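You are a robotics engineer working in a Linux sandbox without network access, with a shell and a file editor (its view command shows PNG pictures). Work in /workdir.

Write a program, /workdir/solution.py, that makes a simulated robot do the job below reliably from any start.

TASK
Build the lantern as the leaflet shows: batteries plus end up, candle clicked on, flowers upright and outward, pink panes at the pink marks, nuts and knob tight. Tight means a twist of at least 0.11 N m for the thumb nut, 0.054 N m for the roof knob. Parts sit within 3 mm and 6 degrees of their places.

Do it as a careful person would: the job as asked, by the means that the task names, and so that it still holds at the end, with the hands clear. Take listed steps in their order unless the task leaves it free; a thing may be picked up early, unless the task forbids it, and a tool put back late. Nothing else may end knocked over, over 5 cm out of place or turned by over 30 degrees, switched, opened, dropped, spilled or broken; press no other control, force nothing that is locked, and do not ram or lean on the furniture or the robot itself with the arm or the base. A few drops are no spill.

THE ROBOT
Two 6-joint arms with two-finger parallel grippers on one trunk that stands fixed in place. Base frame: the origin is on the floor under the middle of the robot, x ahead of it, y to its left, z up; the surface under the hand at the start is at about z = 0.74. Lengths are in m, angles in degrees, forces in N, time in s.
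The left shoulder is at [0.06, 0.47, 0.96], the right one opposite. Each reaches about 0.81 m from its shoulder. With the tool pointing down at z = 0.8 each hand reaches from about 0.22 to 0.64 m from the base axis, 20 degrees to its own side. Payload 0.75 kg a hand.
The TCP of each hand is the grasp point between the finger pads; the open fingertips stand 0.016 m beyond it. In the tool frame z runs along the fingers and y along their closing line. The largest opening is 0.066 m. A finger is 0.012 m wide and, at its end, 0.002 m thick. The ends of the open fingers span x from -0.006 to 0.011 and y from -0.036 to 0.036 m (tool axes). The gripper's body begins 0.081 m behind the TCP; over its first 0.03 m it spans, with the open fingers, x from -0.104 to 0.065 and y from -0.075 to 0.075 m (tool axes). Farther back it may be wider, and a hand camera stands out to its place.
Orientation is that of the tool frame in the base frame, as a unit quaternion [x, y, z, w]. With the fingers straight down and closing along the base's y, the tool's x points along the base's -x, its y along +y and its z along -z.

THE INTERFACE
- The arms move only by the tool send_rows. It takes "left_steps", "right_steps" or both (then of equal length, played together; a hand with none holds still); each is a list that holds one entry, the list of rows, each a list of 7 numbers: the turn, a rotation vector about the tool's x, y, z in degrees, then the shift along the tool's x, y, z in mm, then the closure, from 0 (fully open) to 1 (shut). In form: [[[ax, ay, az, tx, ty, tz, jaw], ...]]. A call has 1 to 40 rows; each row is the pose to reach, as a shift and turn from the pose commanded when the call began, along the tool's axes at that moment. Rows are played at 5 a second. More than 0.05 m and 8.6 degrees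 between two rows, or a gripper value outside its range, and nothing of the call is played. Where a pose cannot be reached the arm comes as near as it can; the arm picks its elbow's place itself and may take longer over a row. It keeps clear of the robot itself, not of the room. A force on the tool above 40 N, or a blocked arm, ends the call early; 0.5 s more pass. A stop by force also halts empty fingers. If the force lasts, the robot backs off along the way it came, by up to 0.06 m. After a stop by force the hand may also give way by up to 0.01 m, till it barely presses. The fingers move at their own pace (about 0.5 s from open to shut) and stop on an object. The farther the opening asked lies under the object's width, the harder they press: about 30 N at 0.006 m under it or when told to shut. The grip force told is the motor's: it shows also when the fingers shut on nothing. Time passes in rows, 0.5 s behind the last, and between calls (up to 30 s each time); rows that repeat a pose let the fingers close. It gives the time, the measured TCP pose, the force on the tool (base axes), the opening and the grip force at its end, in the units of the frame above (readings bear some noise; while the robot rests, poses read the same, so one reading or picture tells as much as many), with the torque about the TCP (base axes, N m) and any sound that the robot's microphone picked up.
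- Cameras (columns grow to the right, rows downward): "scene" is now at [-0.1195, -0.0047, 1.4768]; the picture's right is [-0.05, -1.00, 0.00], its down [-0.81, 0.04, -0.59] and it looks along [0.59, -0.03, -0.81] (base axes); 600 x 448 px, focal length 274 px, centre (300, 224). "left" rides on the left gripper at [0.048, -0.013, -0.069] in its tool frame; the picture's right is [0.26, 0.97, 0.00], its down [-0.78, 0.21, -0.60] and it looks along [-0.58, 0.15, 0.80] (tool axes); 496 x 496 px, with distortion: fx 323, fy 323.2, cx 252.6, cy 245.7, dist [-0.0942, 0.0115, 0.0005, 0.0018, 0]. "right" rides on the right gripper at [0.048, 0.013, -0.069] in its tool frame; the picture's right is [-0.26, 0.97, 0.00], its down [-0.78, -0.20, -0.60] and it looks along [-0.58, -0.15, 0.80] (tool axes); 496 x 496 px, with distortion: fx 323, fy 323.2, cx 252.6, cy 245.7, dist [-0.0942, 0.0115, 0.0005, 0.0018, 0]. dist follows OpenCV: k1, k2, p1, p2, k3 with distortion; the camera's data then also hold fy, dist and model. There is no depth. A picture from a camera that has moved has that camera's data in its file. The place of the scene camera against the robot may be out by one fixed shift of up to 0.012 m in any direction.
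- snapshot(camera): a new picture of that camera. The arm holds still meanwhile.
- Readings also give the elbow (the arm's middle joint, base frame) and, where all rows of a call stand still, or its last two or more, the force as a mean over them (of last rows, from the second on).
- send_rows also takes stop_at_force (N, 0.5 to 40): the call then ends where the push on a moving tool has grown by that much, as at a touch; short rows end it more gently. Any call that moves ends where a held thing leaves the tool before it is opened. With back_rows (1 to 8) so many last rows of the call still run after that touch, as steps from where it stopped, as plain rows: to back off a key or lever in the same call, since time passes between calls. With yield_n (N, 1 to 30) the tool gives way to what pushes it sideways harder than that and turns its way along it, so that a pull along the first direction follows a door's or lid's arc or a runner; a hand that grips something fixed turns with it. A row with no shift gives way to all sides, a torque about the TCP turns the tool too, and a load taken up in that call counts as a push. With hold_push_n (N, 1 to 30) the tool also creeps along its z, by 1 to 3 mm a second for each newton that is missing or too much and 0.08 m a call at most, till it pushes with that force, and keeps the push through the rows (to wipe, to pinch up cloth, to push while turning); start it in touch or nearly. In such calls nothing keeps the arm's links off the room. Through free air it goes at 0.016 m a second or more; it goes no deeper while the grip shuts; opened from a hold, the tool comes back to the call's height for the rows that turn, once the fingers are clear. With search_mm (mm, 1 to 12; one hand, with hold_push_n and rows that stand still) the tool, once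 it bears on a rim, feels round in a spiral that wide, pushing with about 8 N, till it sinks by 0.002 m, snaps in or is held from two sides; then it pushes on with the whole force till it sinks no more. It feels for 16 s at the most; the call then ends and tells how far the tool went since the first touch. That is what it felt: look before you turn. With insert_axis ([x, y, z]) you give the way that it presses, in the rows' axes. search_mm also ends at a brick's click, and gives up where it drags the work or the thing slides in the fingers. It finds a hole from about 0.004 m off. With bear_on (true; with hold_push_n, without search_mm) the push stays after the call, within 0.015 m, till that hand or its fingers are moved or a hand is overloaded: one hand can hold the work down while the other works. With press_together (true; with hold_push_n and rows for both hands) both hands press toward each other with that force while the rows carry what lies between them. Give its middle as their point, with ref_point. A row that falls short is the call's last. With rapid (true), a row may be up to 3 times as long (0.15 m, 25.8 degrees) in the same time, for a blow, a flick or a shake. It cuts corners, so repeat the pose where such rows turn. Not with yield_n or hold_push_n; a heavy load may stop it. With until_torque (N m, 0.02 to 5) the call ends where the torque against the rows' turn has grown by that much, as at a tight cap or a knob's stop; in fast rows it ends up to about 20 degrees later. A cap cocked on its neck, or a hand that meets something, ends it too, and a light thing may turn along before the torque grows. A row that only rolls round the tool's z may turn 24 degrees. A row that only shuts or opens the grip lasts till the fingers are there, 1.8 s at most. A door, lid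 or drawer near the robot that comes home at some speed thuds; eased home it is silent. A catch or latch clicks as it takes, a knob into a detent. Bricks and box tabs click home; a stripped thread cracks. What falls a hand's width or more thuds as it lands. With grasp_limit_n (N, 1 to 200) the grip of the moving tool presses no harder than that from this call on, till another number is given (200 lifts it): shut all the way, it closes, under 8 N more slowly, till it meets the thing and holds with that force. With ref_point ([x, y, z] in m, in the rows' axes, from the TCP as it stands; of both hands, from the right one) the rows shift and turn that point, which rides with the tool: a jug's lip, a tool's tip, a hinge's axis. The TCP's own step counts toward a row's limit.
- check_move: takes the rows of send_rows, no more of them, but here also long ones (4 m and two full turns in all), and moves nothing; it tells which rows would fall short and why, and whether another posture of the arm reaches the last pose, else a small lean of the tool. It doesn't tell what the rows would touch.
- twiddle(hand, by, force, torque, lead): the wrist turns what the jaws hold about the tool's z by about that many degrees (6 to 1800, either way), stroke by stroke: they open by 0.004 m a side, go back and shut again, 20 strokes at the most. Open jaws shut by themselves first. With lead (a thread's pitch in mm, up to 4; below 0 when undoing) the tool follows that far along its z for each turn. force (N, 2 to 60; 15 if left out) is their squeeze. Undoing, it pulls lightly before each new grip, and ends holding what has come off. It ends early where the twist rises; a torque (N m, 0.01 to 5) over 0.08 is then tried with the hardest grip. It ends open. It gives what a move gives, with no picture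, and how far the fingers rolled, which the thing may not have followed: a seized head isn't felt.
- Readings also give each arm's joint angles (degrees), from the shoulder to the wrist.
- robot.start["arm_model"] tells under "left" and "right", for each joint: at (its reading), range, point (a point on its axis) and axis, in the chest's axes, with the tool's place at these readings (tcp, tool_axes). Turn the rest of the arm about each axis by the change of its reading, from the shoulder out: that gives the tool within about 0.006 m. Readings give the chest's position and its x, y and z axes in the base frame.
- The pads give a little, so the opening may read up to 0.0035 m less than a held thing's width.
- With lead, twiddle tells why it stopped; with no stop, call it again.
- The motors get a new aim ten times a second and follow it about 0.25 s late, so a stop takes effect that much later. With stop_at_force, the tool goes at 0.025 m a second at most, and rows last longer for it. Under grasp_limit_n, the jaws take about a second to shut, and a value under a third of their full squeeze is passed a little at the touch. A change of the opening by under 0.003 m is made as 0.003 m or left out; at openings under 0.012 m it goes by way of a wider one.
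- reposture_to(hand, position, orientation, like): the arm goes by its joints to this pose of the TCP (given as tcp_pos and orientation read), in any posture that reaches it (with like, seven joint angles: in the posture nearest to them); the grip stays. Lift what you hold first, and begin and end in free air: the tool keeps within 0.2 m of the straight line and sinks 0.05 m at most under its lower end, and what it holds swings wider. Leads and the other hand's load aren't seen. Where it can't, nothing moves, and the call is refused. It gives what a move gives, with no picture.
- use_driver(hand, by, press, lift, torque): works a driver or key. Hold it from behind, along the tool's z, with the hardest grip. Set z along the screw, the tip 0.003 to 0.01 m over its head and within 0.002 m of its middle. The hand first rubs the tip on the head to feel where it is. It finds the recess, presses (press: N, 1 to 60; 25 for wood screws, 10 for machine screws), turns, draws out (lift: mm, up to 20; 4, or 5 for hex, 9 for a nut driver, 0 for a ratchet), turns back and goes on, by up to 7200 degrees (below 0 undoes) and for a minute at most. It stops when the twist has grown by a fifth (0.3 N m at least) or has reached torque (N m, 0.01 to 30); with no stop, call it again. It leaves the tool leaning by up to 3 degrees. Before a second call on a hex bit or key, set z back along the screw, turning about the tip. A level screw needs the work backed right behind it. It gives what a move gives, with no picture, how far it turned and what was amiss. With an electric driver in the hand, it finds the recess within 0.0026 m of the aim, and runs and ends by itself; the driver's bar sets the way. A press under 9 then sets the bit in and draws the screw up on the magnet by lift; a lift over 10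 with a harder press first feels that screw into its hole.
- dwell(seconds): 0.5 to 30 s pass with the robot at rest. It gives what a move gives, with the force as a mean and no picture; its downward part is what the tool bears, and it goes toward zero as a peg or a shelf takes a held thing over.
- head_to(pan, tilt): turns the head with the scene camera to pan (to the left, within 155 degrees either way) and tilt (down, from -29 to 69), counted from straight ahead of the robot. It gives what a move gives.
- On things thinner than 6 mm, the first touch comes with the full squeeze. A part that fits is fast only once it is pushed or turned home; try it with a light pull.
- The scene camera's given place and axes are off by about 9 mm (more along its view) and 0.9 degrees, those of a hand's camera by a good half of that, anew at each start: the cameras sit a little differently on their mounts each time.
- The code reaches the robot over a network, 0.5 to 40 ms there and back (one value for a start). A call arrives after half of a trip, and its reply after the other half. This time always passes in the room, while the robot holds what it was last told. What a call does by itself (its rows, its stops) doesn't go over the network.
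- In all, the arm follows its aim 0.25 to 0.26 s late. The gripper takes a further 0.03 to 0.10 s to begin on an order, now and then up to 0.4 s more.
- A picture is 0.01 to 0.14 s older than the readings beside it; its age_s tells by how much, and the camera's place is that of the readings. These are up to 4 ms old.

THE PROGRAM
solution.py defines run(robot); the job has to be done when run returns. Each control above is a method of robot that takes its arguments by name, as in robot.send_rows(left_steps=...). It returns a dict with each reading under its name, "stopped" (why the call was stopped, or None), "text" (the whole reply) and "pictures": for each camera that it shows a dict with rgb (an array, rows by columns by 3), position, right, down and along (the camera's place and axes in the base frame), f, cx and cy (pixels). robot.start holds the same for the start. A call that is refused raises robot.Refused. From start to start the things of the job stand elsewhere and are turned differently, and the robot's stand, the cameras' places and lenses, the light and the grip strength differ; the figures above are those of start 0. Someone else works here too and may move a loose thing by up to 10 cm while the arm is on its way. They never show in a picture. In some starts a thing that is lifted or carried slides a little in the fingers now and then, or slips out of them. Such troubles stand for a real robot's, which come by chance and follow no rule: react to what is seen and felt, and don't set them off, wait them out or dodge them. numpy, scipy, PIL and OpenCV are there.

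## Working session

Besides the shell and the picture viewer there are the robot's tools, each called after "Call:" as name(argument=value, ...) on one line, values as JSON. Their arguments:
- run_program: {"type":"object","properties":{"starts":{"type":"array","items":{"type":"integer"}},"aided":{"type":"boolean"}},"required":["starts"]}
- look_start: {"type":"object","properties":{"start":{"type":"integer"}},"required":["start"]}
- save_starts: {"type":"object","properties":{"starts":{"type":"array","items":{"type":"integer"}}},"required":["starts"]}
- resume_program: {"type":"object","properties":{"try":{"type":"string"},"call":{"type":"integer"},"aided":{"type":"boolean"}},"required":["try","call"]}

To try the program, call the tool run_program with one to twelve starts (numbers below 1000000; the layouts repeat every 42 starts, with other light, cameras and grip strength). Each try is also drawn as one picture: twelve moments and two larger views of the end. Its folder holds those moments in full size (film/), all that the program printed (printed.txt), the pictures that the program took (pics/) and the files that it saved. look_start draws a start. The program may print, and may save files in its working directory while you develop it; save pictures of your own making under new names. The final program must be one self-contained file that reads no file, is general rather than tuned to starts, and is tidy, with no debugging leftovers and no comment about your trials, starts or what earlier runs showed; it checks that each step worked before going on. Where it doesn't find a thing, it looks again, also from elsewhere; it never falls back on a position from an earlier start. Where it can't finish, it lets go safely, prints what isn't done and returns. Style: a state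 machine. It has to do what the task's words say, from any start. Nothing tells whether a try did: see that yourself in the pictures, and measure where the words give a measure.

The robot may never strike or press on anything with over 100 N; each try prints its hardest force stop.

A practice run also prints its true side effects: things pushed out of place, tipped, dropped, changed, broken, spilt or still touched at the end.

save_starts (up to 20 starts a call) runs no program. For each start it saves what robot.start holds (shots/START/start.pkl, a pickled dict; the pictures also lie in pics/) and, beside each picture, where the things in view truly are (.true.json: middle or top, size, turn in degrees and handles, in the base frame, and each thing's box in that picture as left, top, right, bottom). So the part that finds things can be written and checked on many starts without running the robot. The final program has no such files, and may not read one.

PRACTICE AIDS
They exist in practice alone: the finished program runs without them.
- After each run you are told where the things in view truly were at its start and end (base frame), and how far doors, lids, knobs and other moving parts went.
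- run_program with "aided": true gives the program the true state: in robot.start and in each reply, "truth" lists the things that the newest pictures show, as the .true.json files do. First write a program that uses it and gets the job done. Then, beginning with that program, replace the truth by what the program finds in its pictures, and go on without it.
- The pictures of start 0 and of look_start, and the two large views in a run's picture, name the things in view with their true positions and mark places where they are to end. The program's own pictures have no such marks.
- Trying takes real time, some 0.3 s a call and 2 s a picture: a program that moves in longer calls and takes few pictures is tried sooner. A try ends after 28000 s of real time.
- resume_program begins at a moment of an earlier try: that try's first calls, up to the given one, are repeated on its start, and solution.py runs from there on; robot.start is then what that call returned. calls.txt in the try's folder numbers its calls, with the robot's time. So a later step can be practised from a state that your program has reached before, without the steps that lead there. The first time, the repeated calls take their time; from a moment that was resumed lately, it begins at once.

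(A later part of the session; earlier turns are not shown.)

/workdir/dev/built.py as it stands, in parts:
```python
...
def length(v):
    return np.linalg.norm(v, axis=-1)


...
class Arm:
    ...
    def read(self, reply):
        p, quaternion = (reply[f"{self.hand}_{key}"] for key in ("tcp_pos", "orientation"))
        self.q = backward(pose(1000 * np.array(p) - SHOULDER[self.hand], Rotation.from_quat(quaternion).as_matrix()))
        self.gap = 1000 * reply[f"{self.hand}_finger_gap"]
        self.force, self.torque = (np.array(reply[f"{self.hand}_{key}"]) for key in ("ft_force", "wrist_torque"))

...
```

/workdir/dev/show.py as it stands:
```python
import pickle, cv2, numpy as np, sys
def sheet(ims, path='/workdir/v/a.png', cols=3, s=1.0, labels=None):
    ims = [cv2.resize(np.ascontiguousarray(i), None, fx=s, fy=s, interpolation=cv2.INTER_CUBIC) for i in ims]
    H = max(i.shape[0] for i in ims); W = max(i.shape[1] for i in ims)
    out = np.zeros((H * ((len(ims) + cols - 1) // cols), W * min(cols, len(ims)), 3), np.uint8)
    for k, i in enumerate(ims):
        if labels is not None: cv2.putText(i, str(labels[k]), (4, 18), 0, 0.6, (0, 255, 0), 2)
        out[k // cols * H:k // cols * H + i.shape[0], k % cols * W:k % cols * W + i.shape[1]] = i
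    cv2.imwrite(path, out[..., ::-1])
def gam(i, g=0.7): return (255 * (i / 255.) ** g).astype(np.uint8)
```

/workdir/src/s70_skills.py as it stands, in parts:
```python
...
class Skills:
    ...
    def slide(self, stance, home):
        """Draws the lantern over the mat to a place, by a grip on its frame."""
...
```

```bash
cd /workdir; cat src/s50_arm.py src/s55_cell.py
```

```text
from s30_vision import *


# ---------------------------------------------------------------- moving an arm

STIFFNESS = np.array([80, 225, 240, 30, 80, 9]) * 1000.0


class Trouble(Exception):
    """A step did not go as planned."""


def travel(a, b):
    """How far the hand's farthest corner moves between tool poses."""
    corners = np.array([[0, 0, 60.0], [-100, 0, -90], [0, 75, -90], [0, -75, -90]])
    return length(apply(a, corners) - apply(b, corners)).max(-1)


def subdivide(corners, step):
    """Postures along the straight joint path through the corners, about step mm apart."""
    path = [corners[0]]
    for a, b in zip(corners, corners[1:]):
        T = forward(np.linspace(a, b, 5))[0]
        path += list(np.linspace(a, b, int(travel(T[:-1], T[1:]).sum() / step) + 2)[1:])


class Arm:
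    """One arm: its readings, its calibration, and commands that allow for sag and friction.

    In a tight place its way_out holds the fingers' opening and the shift that get the hand free.
    """

    def __init__(self, robot, hand):
        self.robot, self.hand, self.partner = robot, hand, None
        self.cal = Calibration(hand, np.eye(4))
        self.held, self.grip, self.width = None, None, 0.0
        self.way_out = None
        self.jaw = 0.0
        self.bias, self.side = np.zeros(6), np.zeros(6)
        self.friction = np.array([0.1, 0.75, 0.2, 0.1, 0.1, 0.1]) * DEG
        self.heard, self.astray = "", False
        self.read(robot.start)
        self.aim = self.q.copy()
        self.command = forward(self.q)[0]

    def read(self, reply):
        p, quaternion = (reply[f"{self.hand}_{key}"] for key in ("tcp_pos", "orientation"))
        self.q = backward(pose(1000 * np.array(p) - SHOULDER[self.hand], Rotation.from_quat(quaternion).as_matrix()))
        self.gap = 1000 * reply[f"{self.hand}_finger_gap"]
        self.force, self.torque = (np.array(reply[f"{self.hand}_{key}"]) for key in ("ft_force", "wrist_torque"))

    def call(self, control, **arguments):
        """Uses one of the robot's controls and takes both arms' readings from the reply."""
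        reply = getattr(self.robot, control)(**arguments)
        self.read(reply)
        self.partner.read(reply)
        self.heard += "".join(line for line in reply["text"].splitlines() if line.startswith("heard"))
        return reply

    @property
    def tool(self):
        return self.cal.tool(self.q)

    @property
    def empty(self):
        """Whether the fingers have shut farther than the held part allows."""
        return self.gap < max(self.width - 5, 0.4)

    @property
    def shape(self):
        return gripper_shape(self.hand, self.gap)

    def sag(self, q):
        wrist = length(forward(q)[1][3, :2])
        return np.array([0, 0.0022 * wrist, 0.5, 0, 0, 0]) * DEG + self.bias

    def rows(self, commands, jaws):
        """Poses (in the shoulder's frame, as read) and closures as the argument of send_rows."""
        steps, turn = [], np.zeros(3)
        for D, jaw in zip(inverse(self.command) @ np.array(commands), jaws):
            r = rot_log(D[:3, :3])
            turn = min((r, r - 2 * np.pi * unit(r)), key=lambda v: length(v - turn))
            steps.append([float(v) for v in (*turn / DEG, *D[:3, 3], jaw)])
        return {f"{self.hand}_steps": [steps]}

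    def reaches(self, postures):
        """Asks the robot whether it would follow a path of postures to the end."""
        picks = np.unique(np.linspace(0, len(postures) - 1, 36).astype(int))
        commands = [forward(q - self.sag(q))[0] for q in np.asarray(postures)[picks]]
        try:
            return "short" not in self.robot.check_move(**self.rows(commands, [self.jaw] * len(commands)))["text"]
        except self.robot.Refused:
            return False

    def send(self, commands, jaw=None, **options):
        """Plays poses as rows; returns why the robot stopped, or None."""
        jaws = np.broadcast_to(self.jaw if jaw is None else jaw, len(commands))
        rows, last = [], self.command
        for T, closure in zip(commands, jaws):
            x = offset(T, last)
            n = int(max(length(x[:3]) / 48, length(x[3:]) / (8.3 * DEG))) + 1
            rows += [(nudged(last, x * k / n), closure) for k in range(1, n + 1)]
            last = T
        for first in range(0, len(rows), 40):
            reply = self.call("send_rows", **self.rows(*zip(*rows[first:first + 40])), **options)
            self.command, self.jaw = rows[first:first + 40][-1]
            stopped = reply["stopped"] or ("out of reach" if "out of reach" in reply["text"] else None)
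            if stopped:
                self.resume()
                self.astray = True
            if self.held and self.empty:
                raise Trouble(f"the {self.held.kind.name} slipped out of the fingers")
            if stopped:
                return stopped
        return None

    def resume(self):
        """After the robot has set its own aim, takes the present posture as the one commanded."""
        self.aim, self.side = self.q.copy(), np.zeros(6)
        self.command = forward(self.q - self.sag(self.q))[0]

    def play(self, postures, strain=0.0):
        """Goes through postures, one per row, leading each moving joint by its friction and by a strain.

        When the shoulder starts the other way, its lead is changed over gently, or the arm would overshoot.
        """
        commands = []
        for q in postures:
            side = np.where(np.abs(q - self.aim) > 0.04 * DEG, np.sign(q - self.aim), self.side)
            leads = [(self.aim, self.side + share * (side - self.side)) for share in (0.6, 0.9) if not commands and side[1] != self.side[1]]
            commands += [forward(at - self.sag(at) + lead * self.friction + strain)[0] for at, lead in leads + [(q, side)]]
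            self.aim, self.side = q, side
        return self.send(commands + commands[-1:])

    def strain(self, point, force):
        """How far the joints give when the hand pushes down at a point with a force."""
        return -force * self.cal.by_joints(self.aim, point)[2] / STIFFNESS

    def adapt(self, before):
        """Learns sag and friction from where a slow move through free air came to rest."""
        miss = np.clip(self.q - self.aim, -DEG, DEG) * ((self.aim - before) * self.side > 0.5 * DEG)
        self.bias += 0.2 * miss
        self.friction = np.clip(self.friction - 0.15 * miss * self.side, 0, 1.2 * DEG)

    def sweep(self, path, speeds):
        """A move through free air along postures, each passed at its speed in mm a row, easing in and out."""
        T = forward(path)[0]
        turns = length(Rotation.from_matrix(T[1:, :3, :3] @ np.swapaxes(T[:-1, :3, :3], 1, 2)).as_rotvec())
        way = np.r_[0, np.cumsum(np.maximum(length(np.diff(T[:, :3, 3], axis=0)), turns / DEG * 5.5) / speeds[1:] + 1e-6)]
        n = int(way[-1]) + 3
        pace = np.minimum(np.minimum(np.arange(1, n + 1), np.arange(n, 0, -1)), 3) + 0.0
        marks = np.cumsum(pace) / pace.sum() * way[-1]
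        return self.play(np.stack([np.interp(marks, way, path[:, j]) for j in range(6)], 1))

    def glide(self, goal, step=8.0, free=False, partly=False):
        """A straight move, step mm a row; if partly will do, as far as the arm reaches."""
        before, start = self.aim, self.cal.tool(self.aim)
        x, n = offset(goal, start), int(travel(goal, start) / step) + 1
        postures = self.cal.joints(np.array([nudged(start, x * k / n) for k in range(1, n + 1)]))
        reached = np.cumprod(joint_room(postures) > -6 * DEG) > 0
        if not reached.all() and not partly:
            raise Trouble("the arm does not reach")
        stopped = self.play(postures[reached])
        if free and not stopped:
            self.adapt(before)
        return stopped

    def miss(self, goal, point):
        return apply(self.tool, point) - apply(goal, point)

    def settle(self, goal, point, tolerance=1.0, height=2.0, tries=4, correction=0.0):
        """Corrects the aim in free air until a point of the tool is read to be where the goal has it.

        Returns the correction, which is best kept for the next few millimetres.
        """
        correction = correction + np.zeros(3)
        for _ in range(tries):
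            miss = self.miss(goal, point)
            miss *= np.r_[[length(miss[:2]) > tolerance] * 2, abs(miss[2]) > height]
            if not miss.any():
                break
            correction -= 0.7 * miss
            if length(correction) > 10:
                raise Trouble(f"the {self.hand} hand is held back by something")
            if self.glide(shifted(goal, correction), 4.0):
                raise Trouble(f"the {self.hand} arm was stopped")
        return correction

    def relax(self):
        """Stops pushing on whatever the hand touches."""
        pushing = self.command
        self.resume()
        command, self.command = self.command, pushing
        self.send([command])

    def open_to(self, gap):
        """Sets the fingers' opening; if they meet something on their way apart, they give way to it."""
        jaw = float(np.clip(1 - gap / WIDEST, 0, 1))
        if abs(jaw - self.jaw) > 0.03:
            self.send([self.command] * 2, jaw)
            if self.gap < gap - 10:
                self.send([self.command] * 4, jaw)
            if self.gap < gap - 10:
                self.send([self.command] * 2, 1 - max(self.gap - 1, 0) / WIDEST)

    def shut(self, force=200):
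        self.send([self.command] * 3, 1.0, grasp_limit_n=force)

    def repose(self, q):
        """Commands a posture outright, which also makes the commanded pose known again."""
        self.aim, self.side, self.astray = q, np.zeros(6), False
        self.command = forward(q - self.sag(q))[0]
        self.call("reposture_to", hand=self.hand, position=list((self.command[:3, 3] + SHOULDER[self.hand]) / 1000),
                  orientation=list(Rotation.from_matrix(self.command[:3, :3]).as_quat()))
from s50_arm import *


# ---------------------------------------------------------------- the work cell: room to move, and looking

class Cell:
    """Both arms and all that is known to be around them; home is where the lantern is kept while it is built."""

    def __init__(self, robot):
        self.robot, self.kit = robot, np.eye(4)
        self.arms = [Arm(robot, hand) for hand in HANDS]
        self.arms[0].partner, self.arms[1].partner = self.arms[::-1]
        self.racks, self.ground = (racks_shape(), np.eye(4)), (ground_shape(), np.eye(4))
        self.fixed, self.leaflet, self.unknown = [self.racks, self.ground], [], []
        self.base, self.home = Part(BASE, np.eye(4)), np.zeros(3)
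        self.parts = [self.base] + racked_parts()
        self.parts += [Part(kind, None) for kind in (HOLDER, BATTERY, BATTERY, CANDLE, NUT, NUT, NUT, NUT, ROOF, KNOB)]
        self.random = np.random.default_rng(0)

    def lay_out(self, kit, leaflet):
        """Takes the kit's pose in the robot's frame, which also places the robot's own stand."""
        self.kit, self.leaflet = kit, leaflet
        for arm in self.arms:
            arm.cal = Calibration(arm.hand, kit)
        surroundings = Shape()
        surroundings.solid(apply(inverse(kit), cuboid((-200, 175), (-700, 700), (700, 845))), 40)
        surroundings.solid(cuboid((-900, 500), (WALL - 300, WALL), (-200, 900)), 1e4)
        self.fixed += [(surroundings, np.eye(4))] + leaflet

    def expect_anything(self, anything):
        """While parts are being looked for, the hands keep over all that could stand on the table."""
        shape = Shape()
        shape.solid(cuboid((-300, 220), (-540, 500), (TABLE, 90)), 1e3)
        self.unknown = [(shape, np.eye(4))] * anything

    def loose(self, *kinds):
        return [part for part in self.parts if part.kind in kinds and not part.built]

    def lost(self):
        return [part for part in self.parts if part.pose is None]

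    def snapshot(self, camera):
        return Picture(self.robot.snapshot(camera=camera)["pictures"][camera])

    def holder(self, part):
        return next((arm for arm in self.arms if part and arm.held is part), None)

    def things(self, without=()):
        """All that stands still."""
        held = [arm.held for arm in self.arms]
        return self.fixed + [(p.shape, p.pose) for p in self.parts if p.pose is not None and p not in held and p not in without]

    def burden(self, arm, without=()):
        """A forearm, its gripper and what that holds, as things."""
        load = [(arm.held.shape, arm.tool @ arm.grip)] if arm.held and arm.held not in without else []
        return [(FOREARM_SHAPE, arm.cal.forearm(arm.q)), (arm.shape, arm.tool)] + load

    def room(self, arm, q, enough=25.0, reserved=()):
        """The clearance of the arm, with what it holds, in each of the postures."""
        other = arm.partner
        things, T = self.things() + self.burden(other) + self.unknown + list(reserved), arm.cal.tool(q)
        gap = np.minimum(clearance(arm.shape, T, things, enough), clearance(FOREARM_SHAPE, arm.cal.forearm(q), things, enough))
        if arm.held:
            gap = np.minimum(gap, clearance(arm.held.shape, T @ arm.grip, things, enough))
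        return np.minimum.reduce([gap, self.elbow_room(arm, q, other.q), arm.cal.forearm(q)[..., 1, 3] - WALL - 100])

    def apart(self, arm, q):
        """The clearance between the arm in each of the postures and the other arm."""
        things = self.burden(arm.partner)
        return np.minimum.reduce([clearance(arm.shape, arm.cal.tool(q), things, 60.0), self.elbow_room(arm, q, arm.partner.q) + 15,
                                  clearance(FOREARM_SHAPE, arm.cal.forearm(q), things, 60.0)])

    def elbow_room(self, arm, q, other_q):
        """The clearance between the two arms' links."""
        blend = np.array([[np.interp(t, range(4), row) for row in np.eye(4)] for t in np.r_[0.5, 0.75, np.linspace(1, 3, 9)]])
        mine, theirs = (blend @ a.cal.skeleton(np.atleast_2d(joints)) for a, joints in ((arm, q), (arm.partner, other_q)))
        return length(mine[:, :, None] - theirs[:, None]).min((1, 2)) - 85

    def escapes(self, arm, q, margin):
        """Ways out from a posture, as (corners, room at the end): none, and straight ones that get no tighter."""
        T, here = arm.cal.tool(q), self.room(arm, q[None], margin)[0]
        ways, back = [([], here)], -T[:3, 2]
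        for direction in (UP, back, unit(UP + back), unit(back * (1, 1, 0.1))):
            line = arm.cal.joints(shifted(T, np.arange(10, 171, 10)[:, None] * direction))
            line = line[np.cumprod(joint_room(line) > -4 * DEG) > 0]
            room = self.room(arm, line, margin) if len(line) else np.zeros(0)
            room = room[np.cumprod(room > max(here - 1.5, min(here, 0.5))) > 0]
            free = [k for k in range(3, len(room)) if room[k] >= margin] or list(range(len(room)))[-1:]
            ways += [(list(line[k % 3:k + 1:3]), room[k]) for k in free[:7:6]]
        return ways

    def route(self, arm, goal, margin=20.0):
        """The corners of a joint path to the goal that keeps clear of everything, or None."""
        start = arm.aim
        outs, ins = self.escapes(arm, start, margin), self.escapes(arm, goal, margin)
        if ins[0][1] < 0.5:
            return None

        def clear(out, vias, way_in):
            path = subdivide([([start] + out[0])[-1], *vias, ([goal] + way_in[0])[-1]], 10.0)
            T = arm.cal.tool(path)
            need = np.minimum(np.minimum(out[1] - 1 + 0.2 * travel(T, T[0]), way_in[1] - 1 + 0.2 * travel(T, T[-1])), margin)
            return all((self.room(arm, path[k::3], margin) >= need[k::3]).all() for k in range(min(3, len(path))))

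        def corners(out, vias, way_in):
            return out[0] + vias + way_in[0][::-1] + [goal]

        def effort(option):
            steps = np.diff([start, *corners(*option)], axis=0) * (2, 2, 1.5, 0.6, 0.6, 0.4)
            return np.abs(steps).max(1).sum() - 0.03 * (option[0][1] + option[2][1])

        options = []
        for out, way_in, lift in itertools.product(outs, ins, (0, 12, 30)):
            ends = ([start] + out[0])[-1], ([goal] + way_in[0])[-1]
            options.append((out, [q - (0, lift * DEG, 0, 0, 0, 0) for q in ends if lift], way_in))
        options.sort(key=effort)
        for _ in range(80):
            via = (start + goal) / 2 + self.random.normal((0, -20, 0, 0, 0, 0), (15, 15, 20, 30, 25, 40)) * DEG
            out, way_in = (ways[self.random.integers(len(ways))] for ways in (outs, ins))
            options.append((out, [np.clip(via, JOINT_LOW, JOINT_HIGH)], way_in))
        free = itertools.islice((corners(*option) for option in options if clear(*option)), 4)
        return next((way for way in free if arm.reaches(subdivide([start, *way], 25.0))), None)

    def try_going(self, arm, goal, margin=20.0):
        """Moves an arm to a posture round all that is in the way, if there is such a way; it goes slowly where room is scarce."""
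        if arm.astray and self.room(arm, arm.q[None])[0] > 15:
            arm.repose(arm.q)
        corners = self.route(arm, goal, margin)
        if not corners:
            return False
        path = subdivide([arm.aim, *corners], 4.0)
        room = minimum_filter1d(np.repeat(self.room(arm, path[::3]), 3)[:len(path)], 9)
        stopped = arm.sweep(path, np.clip(2 * room - 2, 6, 28.0 if arm.held else 40.0))
        if stopped:
            raise Trouble(f"the {arm.hand} arm was stopped: {stopped}")
        return True

    def go(self, arm, goal):
        """Moves an arm to a posture; the other one makes way if it must and can."""
        other = arm.partner
        if not other.held and not self.parked(other):
            if self.apart(arm, goal)[0] > 40 and self.try_going(arm, goal):
                return
            self.park(other)
        if not self.try_going(arm, goal) and not self.try_going(arm, goal, 9.0):
            raise Trouble(f"no free way for the {arm.hand} arm")

    def open_hand(self, arm, gap):
        """Sets the opening of an empty hand, which first withdraws if the fingers have no room for that."""
        things = self.things() + self.burden(arm.partner)
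        shapes = [gripper_shape(arm.hand, between) for between in np.linspace(arm.gap, gap, 4)[1:]]
        if abs(gap - arm.gap) > 3 and min(clearance(shape, arm.tool, things)[0] for shape in shapes) < 8:
            self.park(arm)
        arm.open_to(gap)

    def rest_posture(self, arm):
        return np.array([-8 if arm.hand == "left" else 8, -28, 105, 0, 75, 0]) * DEG

    def parked(self, arm):
        return np.abs(arm.aim - self.rest_posture(arm)).max() < 3 * DEG

    def park(self, arm):
        """Brings an arm to rest; one that finds no way out is first raised a little."""
        for margin, rise in ((20.0, 0), (6.0, 0), (6.0, 40)):
            if rise:
                arm.glide(shifted(arm.tool, rise * UP), 4.0, partly=True)
            if self.parked(arm) or self.try_going(arm, self.rest_posture(arm), margin):
                return
        raise Trouble(f"the {arm.hand} arm cannot withdraw")
```

```bash
cd /workdir
cat dev/harness.py; cat dev/lifts.py; cat dev/lg.py
```

```text
import sys; sys.path.insert(0,'/workdir/src')
from s80_job import *
import pickle,time
np.set_printoptions(precision=2,suppress=True,linewidth=200)
KINDS={'battery holder':HOLDER,'battery':BATTERY,'corner post':POST,'pink flower pane':PANES[0],'blue flower pane':PANES[1],'top frame':FRAME,'lantern roof':ROOF,'candle':CANDLE,'thumb nut':NUT,'roof knob':KNOB}
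def kit_of(truth):
    fr=[t for t in truth if t['name']=='top frame'][0]['centre']; return np.array([fr[0]*1e3+90,fr[1]*1e3-300,751.])
def true_pose(t,kit):
    R=rot_z(t['yaw']*DEG+np.pi/2)
    if t['tilt']>60: R=R@rot_y(np.pi/2)
    return pose(np.array(t['centre'])*1e3-kit-R[:,2]*t['size'][2]*500,R)
def P(t,kit): return Part(KINDS[t['name']],true_pose(t,kit))
from show import sheet,gam
def overlay(p,C,group,hide=(),s=2,col=(255,0,0),im=None,g=0.65,rad=12):
    if im is None: im=cv2.resize(gam(p.rgb,g),None,fx=s,fy=s,interpolation=cv2.INTER_CUBIC)
    for shape,T in group:
        Pts,D=Fit([(p,C,list(hide))],[(shape,np.eye(4))]).visible(T,3000)[0]
        for u in p.project(apply(inverse(C)@T,Pts)): cv2.circle(im,tuple(np.int32((u*s+(s-1)/2)*16)),rad,col,-1,16,4)
    return im
import json
def shot(n):
    st=pickle.load(open(f'/workdir/shots/{n}/start.pkl','rb')); T={}
    for c in('scene','left','right'):
        for t in json.load(open(f'/workdir/shots/{n}/pics/000_{c}.true.json'))['things']: T[t['name'],tuple(t['centre'])]=t
    return st,list(T.values())
class Rb: pass
class Proxy:
    """Counts and logs the calls."""
    def __init__(s,robot,n=0): s.r,s.n,s.start,s.Refused,s.truth,s.log=robot,n,robot.start,robot.Refused,{},[]
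    def __getattr__(s,name):
        f=getattr(s.r,name)
        def g(**k):
            r=f(**k); s.n+=1
            if r.get('truth'): s.truth=r['truth']
            if name=='check_move':
                if 'short' in r['text']: print('   ?? call',s.n,r['text'][:10],r['text'][r['text'].find('(row'):][:90])
            elif name!='snapshot':
                s.log.append((s.n,name,{a:b for a,b in r.items() if a not in('pictures','truth')},k))
                if r.get('stopped'): print('   !! call',s.n,'stopped:',r['stopped'])
                for l in r['text'].split('\n'):
                    if 'out of reach' in l or 'sound' in l.lower() or 'heard' in l.lower(): print('   !! call',s.n,l)
            return r
        return g
class Keep(pickle.Pickler):
    def persistent_id(s,o):
        if isinstance(o,Proxy): return 'robot'
        for n,k in KINDS.items():
            if o is k: return 'k'+n
            if o is k.shape: return 's'+n
        if o is BASE: return 'B'
        if o is STAND: return 'T'
        if o is STAND.shape: return 't'
        if o is BASE.shape: return 'b'
        if isinstance(o,dict) and 'pictures' in o and 'text' in o: return 'reply'
def save_state(name,obj):
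    with open(name,'wb') as f: Keep(f).dump(obj)
def load_state(name,robot):
    class U(pickle.Unpickler):
        def persistent_load(s,i): return robot if i=='robot' else STAND if i=='T' else STAND.shape if i=='t' else BASE if i=='B' else BASE.shape if i=='b' else {} if i=='reply' else KINDS[i[1:]] if i[0]=='k' else KINDS[i[1:]].shape
    o=U(open(name,'rb')).load()
    e=o.eyes if isinstance(o,Builder) else o[0] if isinstance(o,tuple) and isinstance(o[0],Eyes) else None
    if e and not hasattr(e,'misses'):
        e.misses=0; e.cell.home=np.zeros(3); e.cell.leaflet=e.cell.fixed[3:]
        if isinstance(o,Builder):
            o.planner.failed=[]
            for g in o.goals: g.tried=False
    return o
COUNT=[0]
def dump_fit(pictures,T,part,tag,n):
    """Saves crops of the pictures with the fitted outline."""
    ims=[]
    for p in pictures:
        Q=apply(inverse(p.camera),apply(T,part.kind.middle)); uv=p.project(Q); r=min(260,max(35,length(part.shape.skin-part.kind.middle).max()*1.3)*p.focal[0]/max(Q[2],20)); px=400; s=px/(2*r)
        uv=np.clip(uv,min(r,248),max(496-r,248)) if p.size[0]>400 else uv
        M=np.array([[s,0,px/2-s*uv[0]],[0,s,px/2-s*uv[1]]]); im=cv2.warpAffine(gam(p.rgb,.6),M,(px,px),flags=cv2.INTER_CUBIC)
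        Pts,D=Fit([(p,p.camera,p.hands)],[(part.shape,np.eye(4))]).visible(T,500)[0]
        for u in p.project(apply(inverse(p.camera)@T,Pts)): cv2.circle(im,tuple(np.int32((M@[*u,1])*16)),12,(255,0,0),-1,16,4)
        cv2.putText(im,f'c{n} {tag}',(4,16),0,.5,(0,255,0),1); ims.append(im)
    if ims: cv2.imwrite(f'fit{n:04d}_{COUNT[0]:03d}.jpg',np.hstack(ims)[...,::-1]); COUNT[0]+=1
def instrument():
    """Saves the state before every look, and an overlay of every fit."""
    look,measure=Eyes.look,Eyes.measure
    def look2(self,arm,picture=None):
        picture=picture or self.cell.snapshot(arm.hand)
        d=dict(rgb=cv2.imencode('.png',picture.rgb)[1],f=picture.focal[0],fy=picture.focal[1],cx=picture.centre[0],cy=picture.centre[1],dist=picture.dist,position=picture.told[:3,3]/1000,right=picture.told[:3,0],down=picture.told[:3,1],along=picture.told[:3,2])
        save_state(f'look{self.cell.robot.n:04d}{arm.hand[0]}.pkl',(self,arm,d))
        return look(self,arm,picture)
    def measure2(self,part,pictures,*a,**k):
        m=measure(self,part,pictures,*a,**k); dump_fit(pictures,m.pose,part,f'{m.share:.2f}',self.cell.robot.n); return m
    Eyes.look,Eyes.measure=look2,measure2
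    identify=Finder.identify
    def identify2(self,kinds,point,pictures,without=(),hints=()):
        s=identify(self,kinds,point,pictures,without,hints)
        if s: dump_fit([v[0] for v in self.views(point,s.kind.radius,pictures,without)],s.pose,Part(s.kind,s.pose),f'id {s.edges:.2f} {s.colour:.2f}',self.cell.robot.n)
        return s
    Finder.identify=identify2
import glob
def rundir(r): return sorted(glob.glob(f'/workdir/runs/{r}') or glob.glob(f'/workdir/runs/{r}*'))[-1]
def load_look(run,n):
    eyes,arm,d=load_state(glob.glob(f'{rundir(run)}/look{n:04d}?.pkl')[0],None); d['rgb']=cv2.imdecode(d['rgb'],1); return eyes,arm,Picture(d)
def fitdims(make,x,views,T,cov,steps=(.7,.3,.15),slack=(0.3,0)):
    x=np.array(x,float); vs=[(p,p.camera,getattr(p,'hide',[])) for p in views]; T0=T
    def score(x,T):
        m=Fit(vs,[(make(*x),np.eye(4))],slack).refine(T,T0,cov,(2,1.6,1.6)); return m.share,m.pose,m.shares
    T=Fit(vs,[(make(*x),np.eye(4))],slack).solve(T,cov,8).pose
    best,T,sh=score(x,T)
    for st in steps:
        for rep in range(3):
            better=False
            for i in range(len(x)):
                for d in(st,-st,2*st,-2*st):
                    y=x.copy(); y[i]+=d; s,T2,s2=score(y,T)
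                    if s>best+1e-4: best,x,T,sh=s,y,T2,s2; better=True; break
            if not better: break
    print('dims',x.round(2),'share',sh,'pose',T[:3,3],T[:3,2]); return x,T
def crops(views,shape,T,half,px=500,g=.7,mid=(0,0,8),dots=True):
    ims=[]
    for p in views:
        Q=apply(inverse(p.camera),apply(T,mid)); uv=p.project(Q); r=half*p.focal[0]/Q[2]; s=px/2/r
        M=np.array([[s,0,px/2-s*uv[0]],[0,s,px/2-s*uv[1]]]); im=cv2.warpAffine(gam(p.rgb,g),M,(px,px),flags=cv2.INTER_CUBIC)
        Pts,D=Fit([(p,p.camera,getattr(p,'hide',[]))],[(shape,np.eye(4))]).visible(T,3000)[0]
        for u in p.project(apply(inverse(p.camera)@T,Pts)) if dots else (): cv2.circle(im,tuple(np.int32((M@[*u,1])*16)),14,(255,0,0),-1,16,4)
        ims.append(im)
    return ims
SURV=[0,1,2,3,7,11,16,22,27,33,38,41]
def survey(n,run='036'):
    d=pickle.load(open(f'/workdir/runs/{run}_start{n}/survey.pkl','rb')); rb=Rb(); rb.start=d['start']
    cell=Cell(rb); sc=Picture(d['scene']); find_kit(sc); cell.lay_out(d['kit'],find_leaflet(sc)); return d,cell,Eyes(cell)
def set_view(cell,o):
    for a,q,g in zip(cell.arms,o['q'],o['gap']): a.q,a.aim,a.gap=q,q,g
    data=dict(o['data']); data['rgb']=cv2.imdecode(data['rgb'],1)
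    return cell.arms[HANDS.index(o['hand'])],Picture(data)
def surv(n):
    d,cell,eyes,pics=load_state(f'/workdir/v/surv{n}.pkl',None); out=[]
    for o,C,hands,shares,mat in pics:
        arm,p=set_view(cell,o); p.camera,p.hands,p.shares,p.mat=C,hands,shares,mat; out.append(p.cut())
    for a in cell.arms: a.q=a.aim=cell.rest_posture(a)
    kit=kit_of(d['truth']); return d,cell,eyes,out,[P(t,kit) for t in d['truth'] if t['name'] in KINDS]

def dev_run(robot,resume=None,until=None):
    """Runs the builder with logging and a checkpoint at each choose."""
    robot=Proxy(robot,resume[1] if resume else 0); instrument(); t0=time.time()
    b=load_state(f'{rundir(resume[0])}/ck{resume[1]}.pkl',robot) if resume else Builder(robot)
    for name in ('choose','plan','screw','verify','search'):
        def wrapped(self,f=getattr(Builder,name),name=name):
            self.resume_at=name; save_state(f'ck{robot.n}.pkl',self)
            if name=='choose':
                note('  time',int(time.time()-t0),'cpu',int(time.process_time()))
                if until is not None and 19-len(self.goals)>=until: return self.finish
            return f(self)
        wrapped.__name__=name; setattr(Builder,name,wrapped)
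    try: b.run(getattr(b,b.resume_at) if resume else b.locate_kit)
    finally: pickle.dump(robot.log,open('log.pkl','wb'))
    import resource; print('calls',robot.n,'time',int(time.time()-t0),'cpu',int(time.process_time()),'MB',resource.getrusage(0).ru_maxrss//1024,'goals left',len(b.goals))

def solids_overlay(p,C,things,s=2,g=.6,col=(255,0,0)):
    im=cv2.resize(gam(p.rgb,g),None,fx=s,fy=s,interpolation=cv2.INTER_CUBIC)
    for shape,T in things:
        Q=apply(inverse(C)@T,shape.skin); Q=Q[p.inside(Q)]
        for u in p.project(Q): cv2.circle(im,tuple(np.int32((u*s+(s-1)/2)*16)),14,col,-1,16,4)
    return im
def view(run,n,s=1.6):
    eyes,arm,p=load_look(run,n); cell=eyes.cell; p=eyes.look(arm,p)
    return solids_overlay(p,p.camera,[t for a in cell.arms for t in cell.burden(a)[1:]]+[(cell.base.shape,cell.base.pose)],s)
from harness import *
import re
for d in sorted(glob.glob('/workdir/runs/04[34]_start*')):
    log=pickle.load(open(d+'/log.pkl','rb')); txt=open(d+'/printed.txt').read()
    marks=[(int(m[1]),m[2],m[3]) for m in re.finditer(r'^\[(\d+)\] (\w+) ?(.*)$',txt,re.M)]
    out=[]
    for (n,s,k),(n2,_,_) in zip(marks,marks[1:]):
        if s!='pick': continue
        L=[e for e in log if n<e[0]<=n2]
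        for i,(m,name,r,kw) in enumerate(L[:-1]):
            if kw.get('grasp_limit_n'):
                h='left' if 'left_steps' in kw else 'right'
                r2=L[i+1][2]; dz=1e3*(np.array(r2[h+'_tcp_pos'])-r[h+'_tcp_pos']); want=length(np.array(L[i+1][3][h+'_steps'][0][-1][3:6])) if h+'_steps' in L[i+1][3] else 0
                if dz[2]<want-12: out.append(f"   {m} {k} {h} rise {dz.round(1)} want {want:.0f} F0 {r[h+'_ft_force']} F1 {r2[h+'_ft_force']}")
    print(d[-12:],len([1 for m in marks if m[1]=='pick'])); print('\n'.join(out)) if out else 0
from harness import *
run,hand,a,z=sys.argv[1],sys.argv[2],int(sys.argv[3]),int(sys.argv[4])
log=pickle.load(open(f'{rundir(run)}/log.pkl','rb'))
for n,name,r,k in log:
    if a<=n<=z:
        st=k.get(hand+'_steps')
        print(n,name[:6],r['t'],np.delete(r[hand+'_joint angles'],2),(1e3*np.array(r[hand+'_tcp_pos'])).round(1),r[hand+'_ft_force'],round(1e3*r[hand+'_finger_gap'],1),(len(st[0]),np.round(st[0][-1],1)) if st else '',r['stopped'] or '')
```

```bash
cd /workdir; grep -n "POST" src/s25_parts.py; sed -n '/^class Kind/,/^def racked_parts/p' src/s25_parts.py | head -150
```

```text
254:POST = (Kind("corner post", post_shape(), 4, 60, ANY_WAY[:2]).hold(22, on_axis(108, 90), range(0, 101, 10))
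281:    return ([Part(POST, pose((65, 150 + 60 * k, 0))) for k in range(4)] + [Part(FRAME, pose((-90, 300, 14)))]
class Kind:
    """A kind of part: its shape, how often it repeats about its z axis, the ways it rests and the ways to hold it.

    Each way to rest is a tilt, in degrees, after a turn about the part's axis.
    """

    def __init__(self, name, shape, turns, middle, rests=((0, 0),)):
        self.name, self.shape, self.turns, self.middle = name, shape, turns, np.array([0, 0, middle])
        self.rests = [rot_y(tilt * DEG) @ rot_z(turn * DEG) for tilt, turn in rests]
        self.colours = list(dict.fromkeys(patch[0] for patch in shape.patches))
        self.radius = length(shape.skin - self.middle).max()
        self.tools, self.widths, self.costs = np.zeros((0, 4, 4)), np.zeros(0), np.zeros(0)
        low = shape.skin[shape.skin[:, 2] < 0.1]
        self.foot = low[[np.argmax(low @ (np.cos(a), np.sin(a), 0)) for a in (np.arange(4) + 0.4) * np.pi / 2]].astype(float)

    def hold(self, width, points, pitches, heading=0, cost=0.0, short=0.0, roll=0):
        """Adds the grips that have the pads at one of the points, or short of it, and leave the rest of the part alone."""
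        k, pitch, roll = combinations(range(len(points)), np.array(pitches) * DEG, np.array([roll, roll + 180]) * DEG)
        R = aimed(heading * DEG, pitch, roll)
        tools = pose(np.array(points)[k] - R @ (PAD + short * UP), R)
        tools = tools[clearance(gripper_shape("left", width + 6), tools, [(self.shape, np.eye(4))], 3.0) > 1.5]
        lever_arm = length(apply(tools, PAD)[:, 0, :2])
        self.tools = np.vstack([self.tools, tools])
        self.widths = np.r_[self.widths, np.full(len(tools), width)]
        self.costs = np.r_[self.costs, cost + 0.01 * lever_arm]
        return self

    def variants(self, T):
        """The poses that look the same as T; for a round part the first has its y axis level."""
        first = np.arctan2(T[2, 1], T[2, 0]) if self.turns > 4 and T[2, 2] < 0.999 else 0
        return T @ pose(R=rot_z(first + np.arange(self.turns) * 2 * np.pi / self.turns))


def on_axis(*heights):
    return [(0, 0, z) for z in heights]


ROUND = 24
ANY_WAY = (0, 0), (90, 0), (180, 0)
FOREARM_SHAPE = forearm_shape()
BASE = Kind("base", base_shape(), 2, 11)
STAND = Kind("stand", stand_shape(), 2, 8)
HOLDER = (Kind("battery holder", holder_shape(), 2, 23, ((0, 0), (113, 0), (100, 90), (180, 0)))
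          .hold(21.8, [(0, y, z) for y in (0, -12) for z in (30, 39)], range(-30, 91, 10), 90)
          .hold(40.8, on_axis(30, 39), range(0, 91, 10), 0).hold(54, on_axis(7.5), range(120, 181, 20), 90, 3))
BATTERY = (Kind("battery", battery_shape(), ROUND, 25, ANY_WAY).hold(14, on_axis(42), range(0, 141, 10), short=1)
           .hold(14, on_axis(25), range(30, 151, 10), cost=0.3, short=1.5).hold(14, on_axis(8), range(45, 181, 15), cost=0.5, short=1)
           .hold(49, on_axis(24.5), [90], cost=6, short=1, roll=90))
CANDLE = (Kind("candle", candle_shape(), ROUND, 35, ANY_WAY[:2]).hold(54, on_axis(52, 40), range(0, 131, 10))
          .hold(54, on_axis(15), range(90, 181, 15), cost=0.5))
POST = (Kind("corner post", post_shape(), 4, 60, ANY_WAY[:2]).hold(22, on_axis(108, 90), range(0, 101, 10))
        .hold(31, on_axis(108, 90), range(20, 101, 10), 45, 1.0).hold(22, on_axis(60, 25), range(45, 136, 15), cost=0.3))
PANES = [Kind(f"{colour} pane", pane_shape(colour), 1, 56, ())
         .hold(3, [(0, y, 103) for y in (-30, -15, 0, 15, 30)], range(-90, 91, 10), 90)
         .hold(3, [(0, y, z) for y in (-30, 30) for z in (80, 45)], range(-105, 106, 15), 90, 0.3) for colour in ("pink", "blue")]
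FRAME = Kind("top frame", frame_shape(), 4, 3).hold(30, [(-51, 0, 3)], range(-50, 51, 10), 90)
NUT = (Kind("thumb nut", nut_shape(), ROUND, 7, ANY_WAY).hold(22.6, on_axis(10), range(0, 61, 10))
       .hold(22.6, on_axis(7), range(75, 181, 15), cost=0.5).hold(12, on_axis(6), [90], cost=4, short=1, roll=90))
ROOF = Kind("roof", roof_shape(), ROUND, 15, ((0, 0), (130, 0))).hold(27.4, on_axis(39), range(0, 71, 10))
KNOB = (Kind("roof knob", knob_shape(), ROUND, 9, ANY_WAY).hold(25.4, on_axis(10), range(0, 61, 10))
        .hold(25.4, on_axis(7), range(75, 181, 15), cost=0.5).hold(17.5, on_axis(8.75), [90], cost=4, roll=90))


class Part:
    """One loose part: where it was last seen (None if lost), and whether it has been built in."""

    def __init__(self, kind, T):
        self.kind, self.shape, self.pose = kind, kind.shape, T
        self.built = kind is BASE

    @property
    def middle(self):
        return apply(self.pose, self.kind.middle)


def racked_parts():
```

```bash
cd /workdir; grep -n "" runs/044_start86/printed.txt | sed -n '/\[59[0-9]\] \|\[60[0-9]\] /,+75p' | cut -c1-230 | head -110; ls runs/044_start86/look06[0-2]*
```

```text
333:[591] plan corner post
334:  chain 2.8 place left 0.0
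335:[591] pick corner post
336:  before grasp 0.72 135 [ 1.64  1.77  0.11 -0.53  0.13 -1.08]
337:  approach miss [-0.42 -0.22  0.25]
338:  gap 29.7 of 31.0
339:  in hand [0.59] [ 1.21  0.41 -0.88 -0.8  -0.37 -0.32] wide [{'r': None, 'b': None}] [ 1.72 -2.3  -0.1 ]
340:[600] plan corner post
341:  chain 1.76 place left 0.0
342:[600] place corner post
343:  in hand [0.5  0.65] [-0.09 -0.05 -1.35 -0.28  0.1  -0.25] wide [{'r': None, 'b': None}, {'r': 84, 'b': 71}] [ 1.76 -2.27 -0.09]
344:  hover miss [-0.37  0.19 -0.55] [ 0.66 -0.4   0.  ]
345:  entered [  1.06  -0.07 -11.54]
346:  down 114.3 [ 0.72  1.39 -2.72]
347:  down 97.4 [0.15 0.59 0.32]
348:  down 80.5 [ 0.5   0.56 -0.08]
349:  down 63.6 [0.15 1.13 0.12]
350:  down 46.7 [ 0.7   1.   -0.78]
351:  down 29.8 [ 0.29  1.06 -1.61]
352:  down 12.9 [0.77 0.64 0.62]
353:  down -4.0 [ 2.58 -1.68  5.23]
354:  in hand [0.46 0.65] [-0.13  0.01 -0.01  0.01 -0.7  -0.01]  [{'r': None, 'b': None}, {'r': 83, 'b': 67}] [-0.56 -4.54  3.08]
355:  hover miss [-0.58  0.34  0.53] [0. 0. 0.]
356:  entered [-0.35  0.92 -7.45]
357:  down 114.3 [-0.14  0.56  0.65]
358:  down 97.4 [0.3  0.57 0.39]
359:  down 80.5 [0.32 0.1  0.89]
360:  down 63.6 [ 0.22  0.68 -0.83]
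361:  down 46.7 [ 0.38 -0.16  1.95]
362:  down 29.8 [ 0.37 -0.05  1.04]
363:  down 12.9 [0.27 0.57 1.32]
364:  down -4.0 [ 2.57 -1.17  6.11]
365:  in hand [0.41 0.63] [-0.13  0.04 -0.39  0.39 -0.57  0.38]  [{'r': None, 'b': None}, {'r': 81, 'b': 69}] [-0.91 -5.09  3.14]
366:  hover miss [-0.52 -0.21 -0.94] [-0.47 -1.13  0.  ]
367:  entered [ 0.13 -0.43 -7.43]
368:  down 114.3 [ 0.09 -0.4   0.57]
369:  down 97.4 [-0.06  0.45 -2.26]
370:  down 80.5 [-0.15  0.88 -2.07]
371:  down 63.6 [-0.01  0.35  0.13]
372:  down 46.7 [-0.16  0.28 -0.48]
373:  down 29.8 [-0.28  0.97  0.9 ]
374:  down 12.9 [-0.16  0.03 -0.01]
375:  down -4.0 [ 3.11 -2.55  7.5 ]
376:  in hand [0.43 0.61] [ 0.03  0.03 -0.14  0.37 -0.42  0.29]  [{'r': None, 'b': None}, {'r': 82, 'b': 68}] [-1.15 -5.33  3.18]
377:  hover miss [ 0.23  0.74 -0.52] [0. 0. 0.]
378:  entered [-0.49  0.98 -7.73]
379:  down 114.3 [-0.5   1.01 -2.03]
380:  down 97.4 [-0.09  1.05 -1.04]
381:  down 80.5 [-0.17  0.4  -0.24]
382:  down 63.6 [-0.21  0.49  0.14]
383:  down 46.7 [-0.09  0.44 -0.66]
384:  down 29.8 [0.03 0.55 0.03]
385:  down 12.9 [-0.06  0.3  -0.39]
386:  down -4.0 [ 2.98 -1.49  7.4 ]
387:Trouble: the corner post does not go in
388:[664] recover corner post
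389:  in hand [0.54] [-12.14   0.31  15.36   0.75  -0.31   0.68] wide [{'r': None, 'b': None}] [-1.72 -5.78  3.2 ]
390:[665] plan corner post
391:  chain 4.16 place left 0.0
392:[665] place corner post
393:  in hand [0.54 0.28] [ 0.3   0.09 -0.    0.19  0.01  0.13]  [{'r': None, 'b': None}, {'r': 82, 'b': 68}] [-1.58 -5.89  3.19]
394:  hover miss [ 0.31 -0.07  2.46] [ 0.  0. -0.]
395:  entered [ 0.21  0.23 -1.5 ]
396:  entered [ 0.88 -0.61  0.14]
397:  entered [-2.58  1.39 -7.27]
398:  down 114.3 [-0.21  1.47 -0.55]
399:  down 97.4 [-0.74  1.74 -1.23]
400:  down 80.5 [-0.15  0.77  0.21]
401:  down 63.6 [-0.42  1.78 -0.21]
402:  down 46.7 [-0.04  1.44 -0.85]
403:  down 29.8 [ 0.29  0.86 -0.37]
404:  down 12.9 [-0.07  1.3  -0.51]
405:  down -4.0 [ 3.87 -1.5   6.35]
406:  in hand [0.53 0.31] [-0.81  0.01 -0.83  0.15  1.23 -0.24] wide [{'r': None, 'b': None}, {'r': 81, 'b': 67}] [-1.66 -6.13  3.21]
407:  hover miss [ 0.2  -0.68 -0.56] [-1.15 -2.03  0.  ]
408:  entered [-0.51 -1.04 -6.86]
runs/044_start86/look0600l.pkl
runs/044_start86/look0605r.pkl
runs/044_start86/look0607l.pkl
runs/044_start86/look0621r.pkl
runs/044_start86/look0622l.pkl
```

```bash
cd /workdir; grep -n "slid \|\] slide" runs/04[34]_start*/printed.txt | cut -c1-200; cat > dev/lifts2.py <<'E'
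from harness import *
import re
res={}
for d in sorted(glob.glob('/workdir/runs/044_start*')):
    log=pickle.load(open(d+'/log.pkl','rb')); txt=open(d+'/printed.txt').read()
    marks=[(int(m[1]),m[2],m[3]) for m in re.finditer(r'^\[(\d+)\] (\w+) ?(.*)$',txt,re.M)]
    for (n,s,k),(n2,_,_) in zip(marks,marks[1:]):
        if s!='pick': continue
        L=[e for e in log if n<e[0]<=n2]
        for i,(m,name,r,kw) in enumerate(L[:-1]):
            if kw.get('grasp_limit_n'):
                h='left' if 'left_steps' in kw else 'right'
                r2=L[i+1][2]; dz=1e3*(np.array(r2[h+'_tcp_pos'])-r[h+'_tcp_pos']); want=length(np.array(L[i+1][3][h+'_steps'][0][-1][3:6])) if h+'_steps' in L[i+1][3] else 0
                if want>20: res.setdefault(k,[]).append(round(dz[2]))
for k,v in res.items(): print(k,sorted(v))
E
cd dev; python lifts2.py
```

```text
runs/044_start101/printed.txt:617:[1087] slide thumb nut
runs/044_start101/printed.txt:619:  slid [-27.72  11.48   0.  ] [ -4.91 -11.08  -4.48]
runs/044_start101/printed.txt:621:[1100] slide thumb nut
runs/044_start101/printed.txt:623:  slid [-27.72  11.48   0.  ] [-5.13 -9.2  -3.81]
runs/044_start101/printed.txt:677:[1464] slide thumb nut
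runs/044_start101/printed.txt:679:  slid [-27.72  11.48   0.  ] [-22.97   8.13   0.11]
runs/044_start101/printed.txt:727:[1721] slide thumb nut
runs/044_start101/printed.txt:729:  slid [-27.72  11.48   0.  ] [-18.5   -2.07  -0.55]
runs/044_start92/printed.txt:417:[690] slide thumb nut
runs/044_start92/printed.txt:419:  slid [-27.72  11.48   0.  ] [-3.11 -4.89 -2.38]
runs/044_start92/printed.txt:421:[702] slide thumb nut
runs/044_start92/printed.txt:423:  slid [-27.72  11.48   0.  ] [-3.67 -5.52 -2.33]
runs/044_start92/printed.txt:463:[1030] slide thumb nut
runs/044_start92/printed.txt:465:  slid [-27.72  11.48   0.  ] [-17.87   6.56  -0.64]
runs/044_start92/printed.txt:505:[1285] slide thumb nut
runs/044_start92/printed.txt:507:  slid [-27.72  11.48   0.  ] [-13.87  -8.48  -2.01]
runs/044_start92/printed.txt:509:[1298] slide thumb nut
runs/044_start92/printed.txt:511:  slid [-27.72  11.48   0.  ] [-13.58  -8.07  -2.05]
runs/044_start98/printed.txt:526:[916] slide thumb nut
runs/044_start98/printed.txt:528:  slid [-27.72  11.48   0.  ] [-11.46  -3.45  -1.63]
runs/044_start98/printed.txt:530:[932] slide thumb nut
runs/044_start98/printed.txt:532:  slid [-27.72  11.48   0.  ] [-11.6   -2.75  -1.85]
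runs/044_start98/printed.txt:582:[1286] slide thumb nut
runs/044_start98/printed.txt:584:  slid [-27.72  11.48   0.  ] [-14.36   3.77  -1.87]
runs/044_start98/printed.txt:622:[1499] slide thumb nut
runs/044_start98/printed.txt:624:  slid [-27.72  11.48   0.  ] [-11.89  -8.43  -2.89]
runs/044_start98/printed.txt:626:[1512] slide thumb nut
runs/044_start98/printed.txt:628:  slid [-27.72  11.48   0.  ] [-11.92  -7.71  -2.96]
battery holder [27, 28, 29, 29, 29, 29, 30, 31, 31, 32, 32, 33, 33, 33, 33, 34]
battery [23, 28, 28, 29, 29, 29, 29, 30, 30, 30, 31, 31, 31, 32, 32, 32, 33, 33, 33, 33, 33, 33, 34, 34, 35]
candle [30, 31, 31, 31, 31, 31, 31, 33, 34, 34, 34, 36]
corner post [25, 27, 27, 28, 28, 29, 29, 30, 30, 30, 30, 30, 30, 30, 30, 30, 31, 31, 31, 31, 31, 31, 31, 31, 31, 31, 31, 32, 32, 32, 32, 32, 32, 32, 32, 32, 33, 33, 33, 33, 33, 33, 33, 33, 33, 33, 33, 33, 34, 34, 34, 35, 36, 139]
pink pane [27, 27, 29, 29, 29, 29, 30, 30, 30, 30, 31, 31, 31, 31, 31, 31, 32, 32, 32, 32, 33, 33, 33, 34, 34]
blue pane [0, 1, 2, 3, 28, 29, 29, 29, 30, 30, 31, 31, 31, 31, 32, 32, 32, 32, 32, 32, 32, 33, 34, 34]
top frame [30, 31, 32, 32, 32, 33, 33, 33, 33, 34, 34, 35]
thumb nut [25, 30, 30, 31, 31, 31, 32, 32, 32, 32, 32, 32, 32, 32, 32, 32, 33, 33, 33, 33, 33, 33, 33, 33, 33, 33, 33, 33, 33, 34, 34, 34, 34, 34, 34, 34, 34, 35, 35, 35, 35, 35, 35, 35, 35, 35, 36, 36]
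roof [29, 29, 30, 30, 31, 31, 31, 32, 33, 33, 33, 34]
roof knob [30, 30, 31, 31, 32, 32, 33, 33, 33, 33, 33, 34]
```

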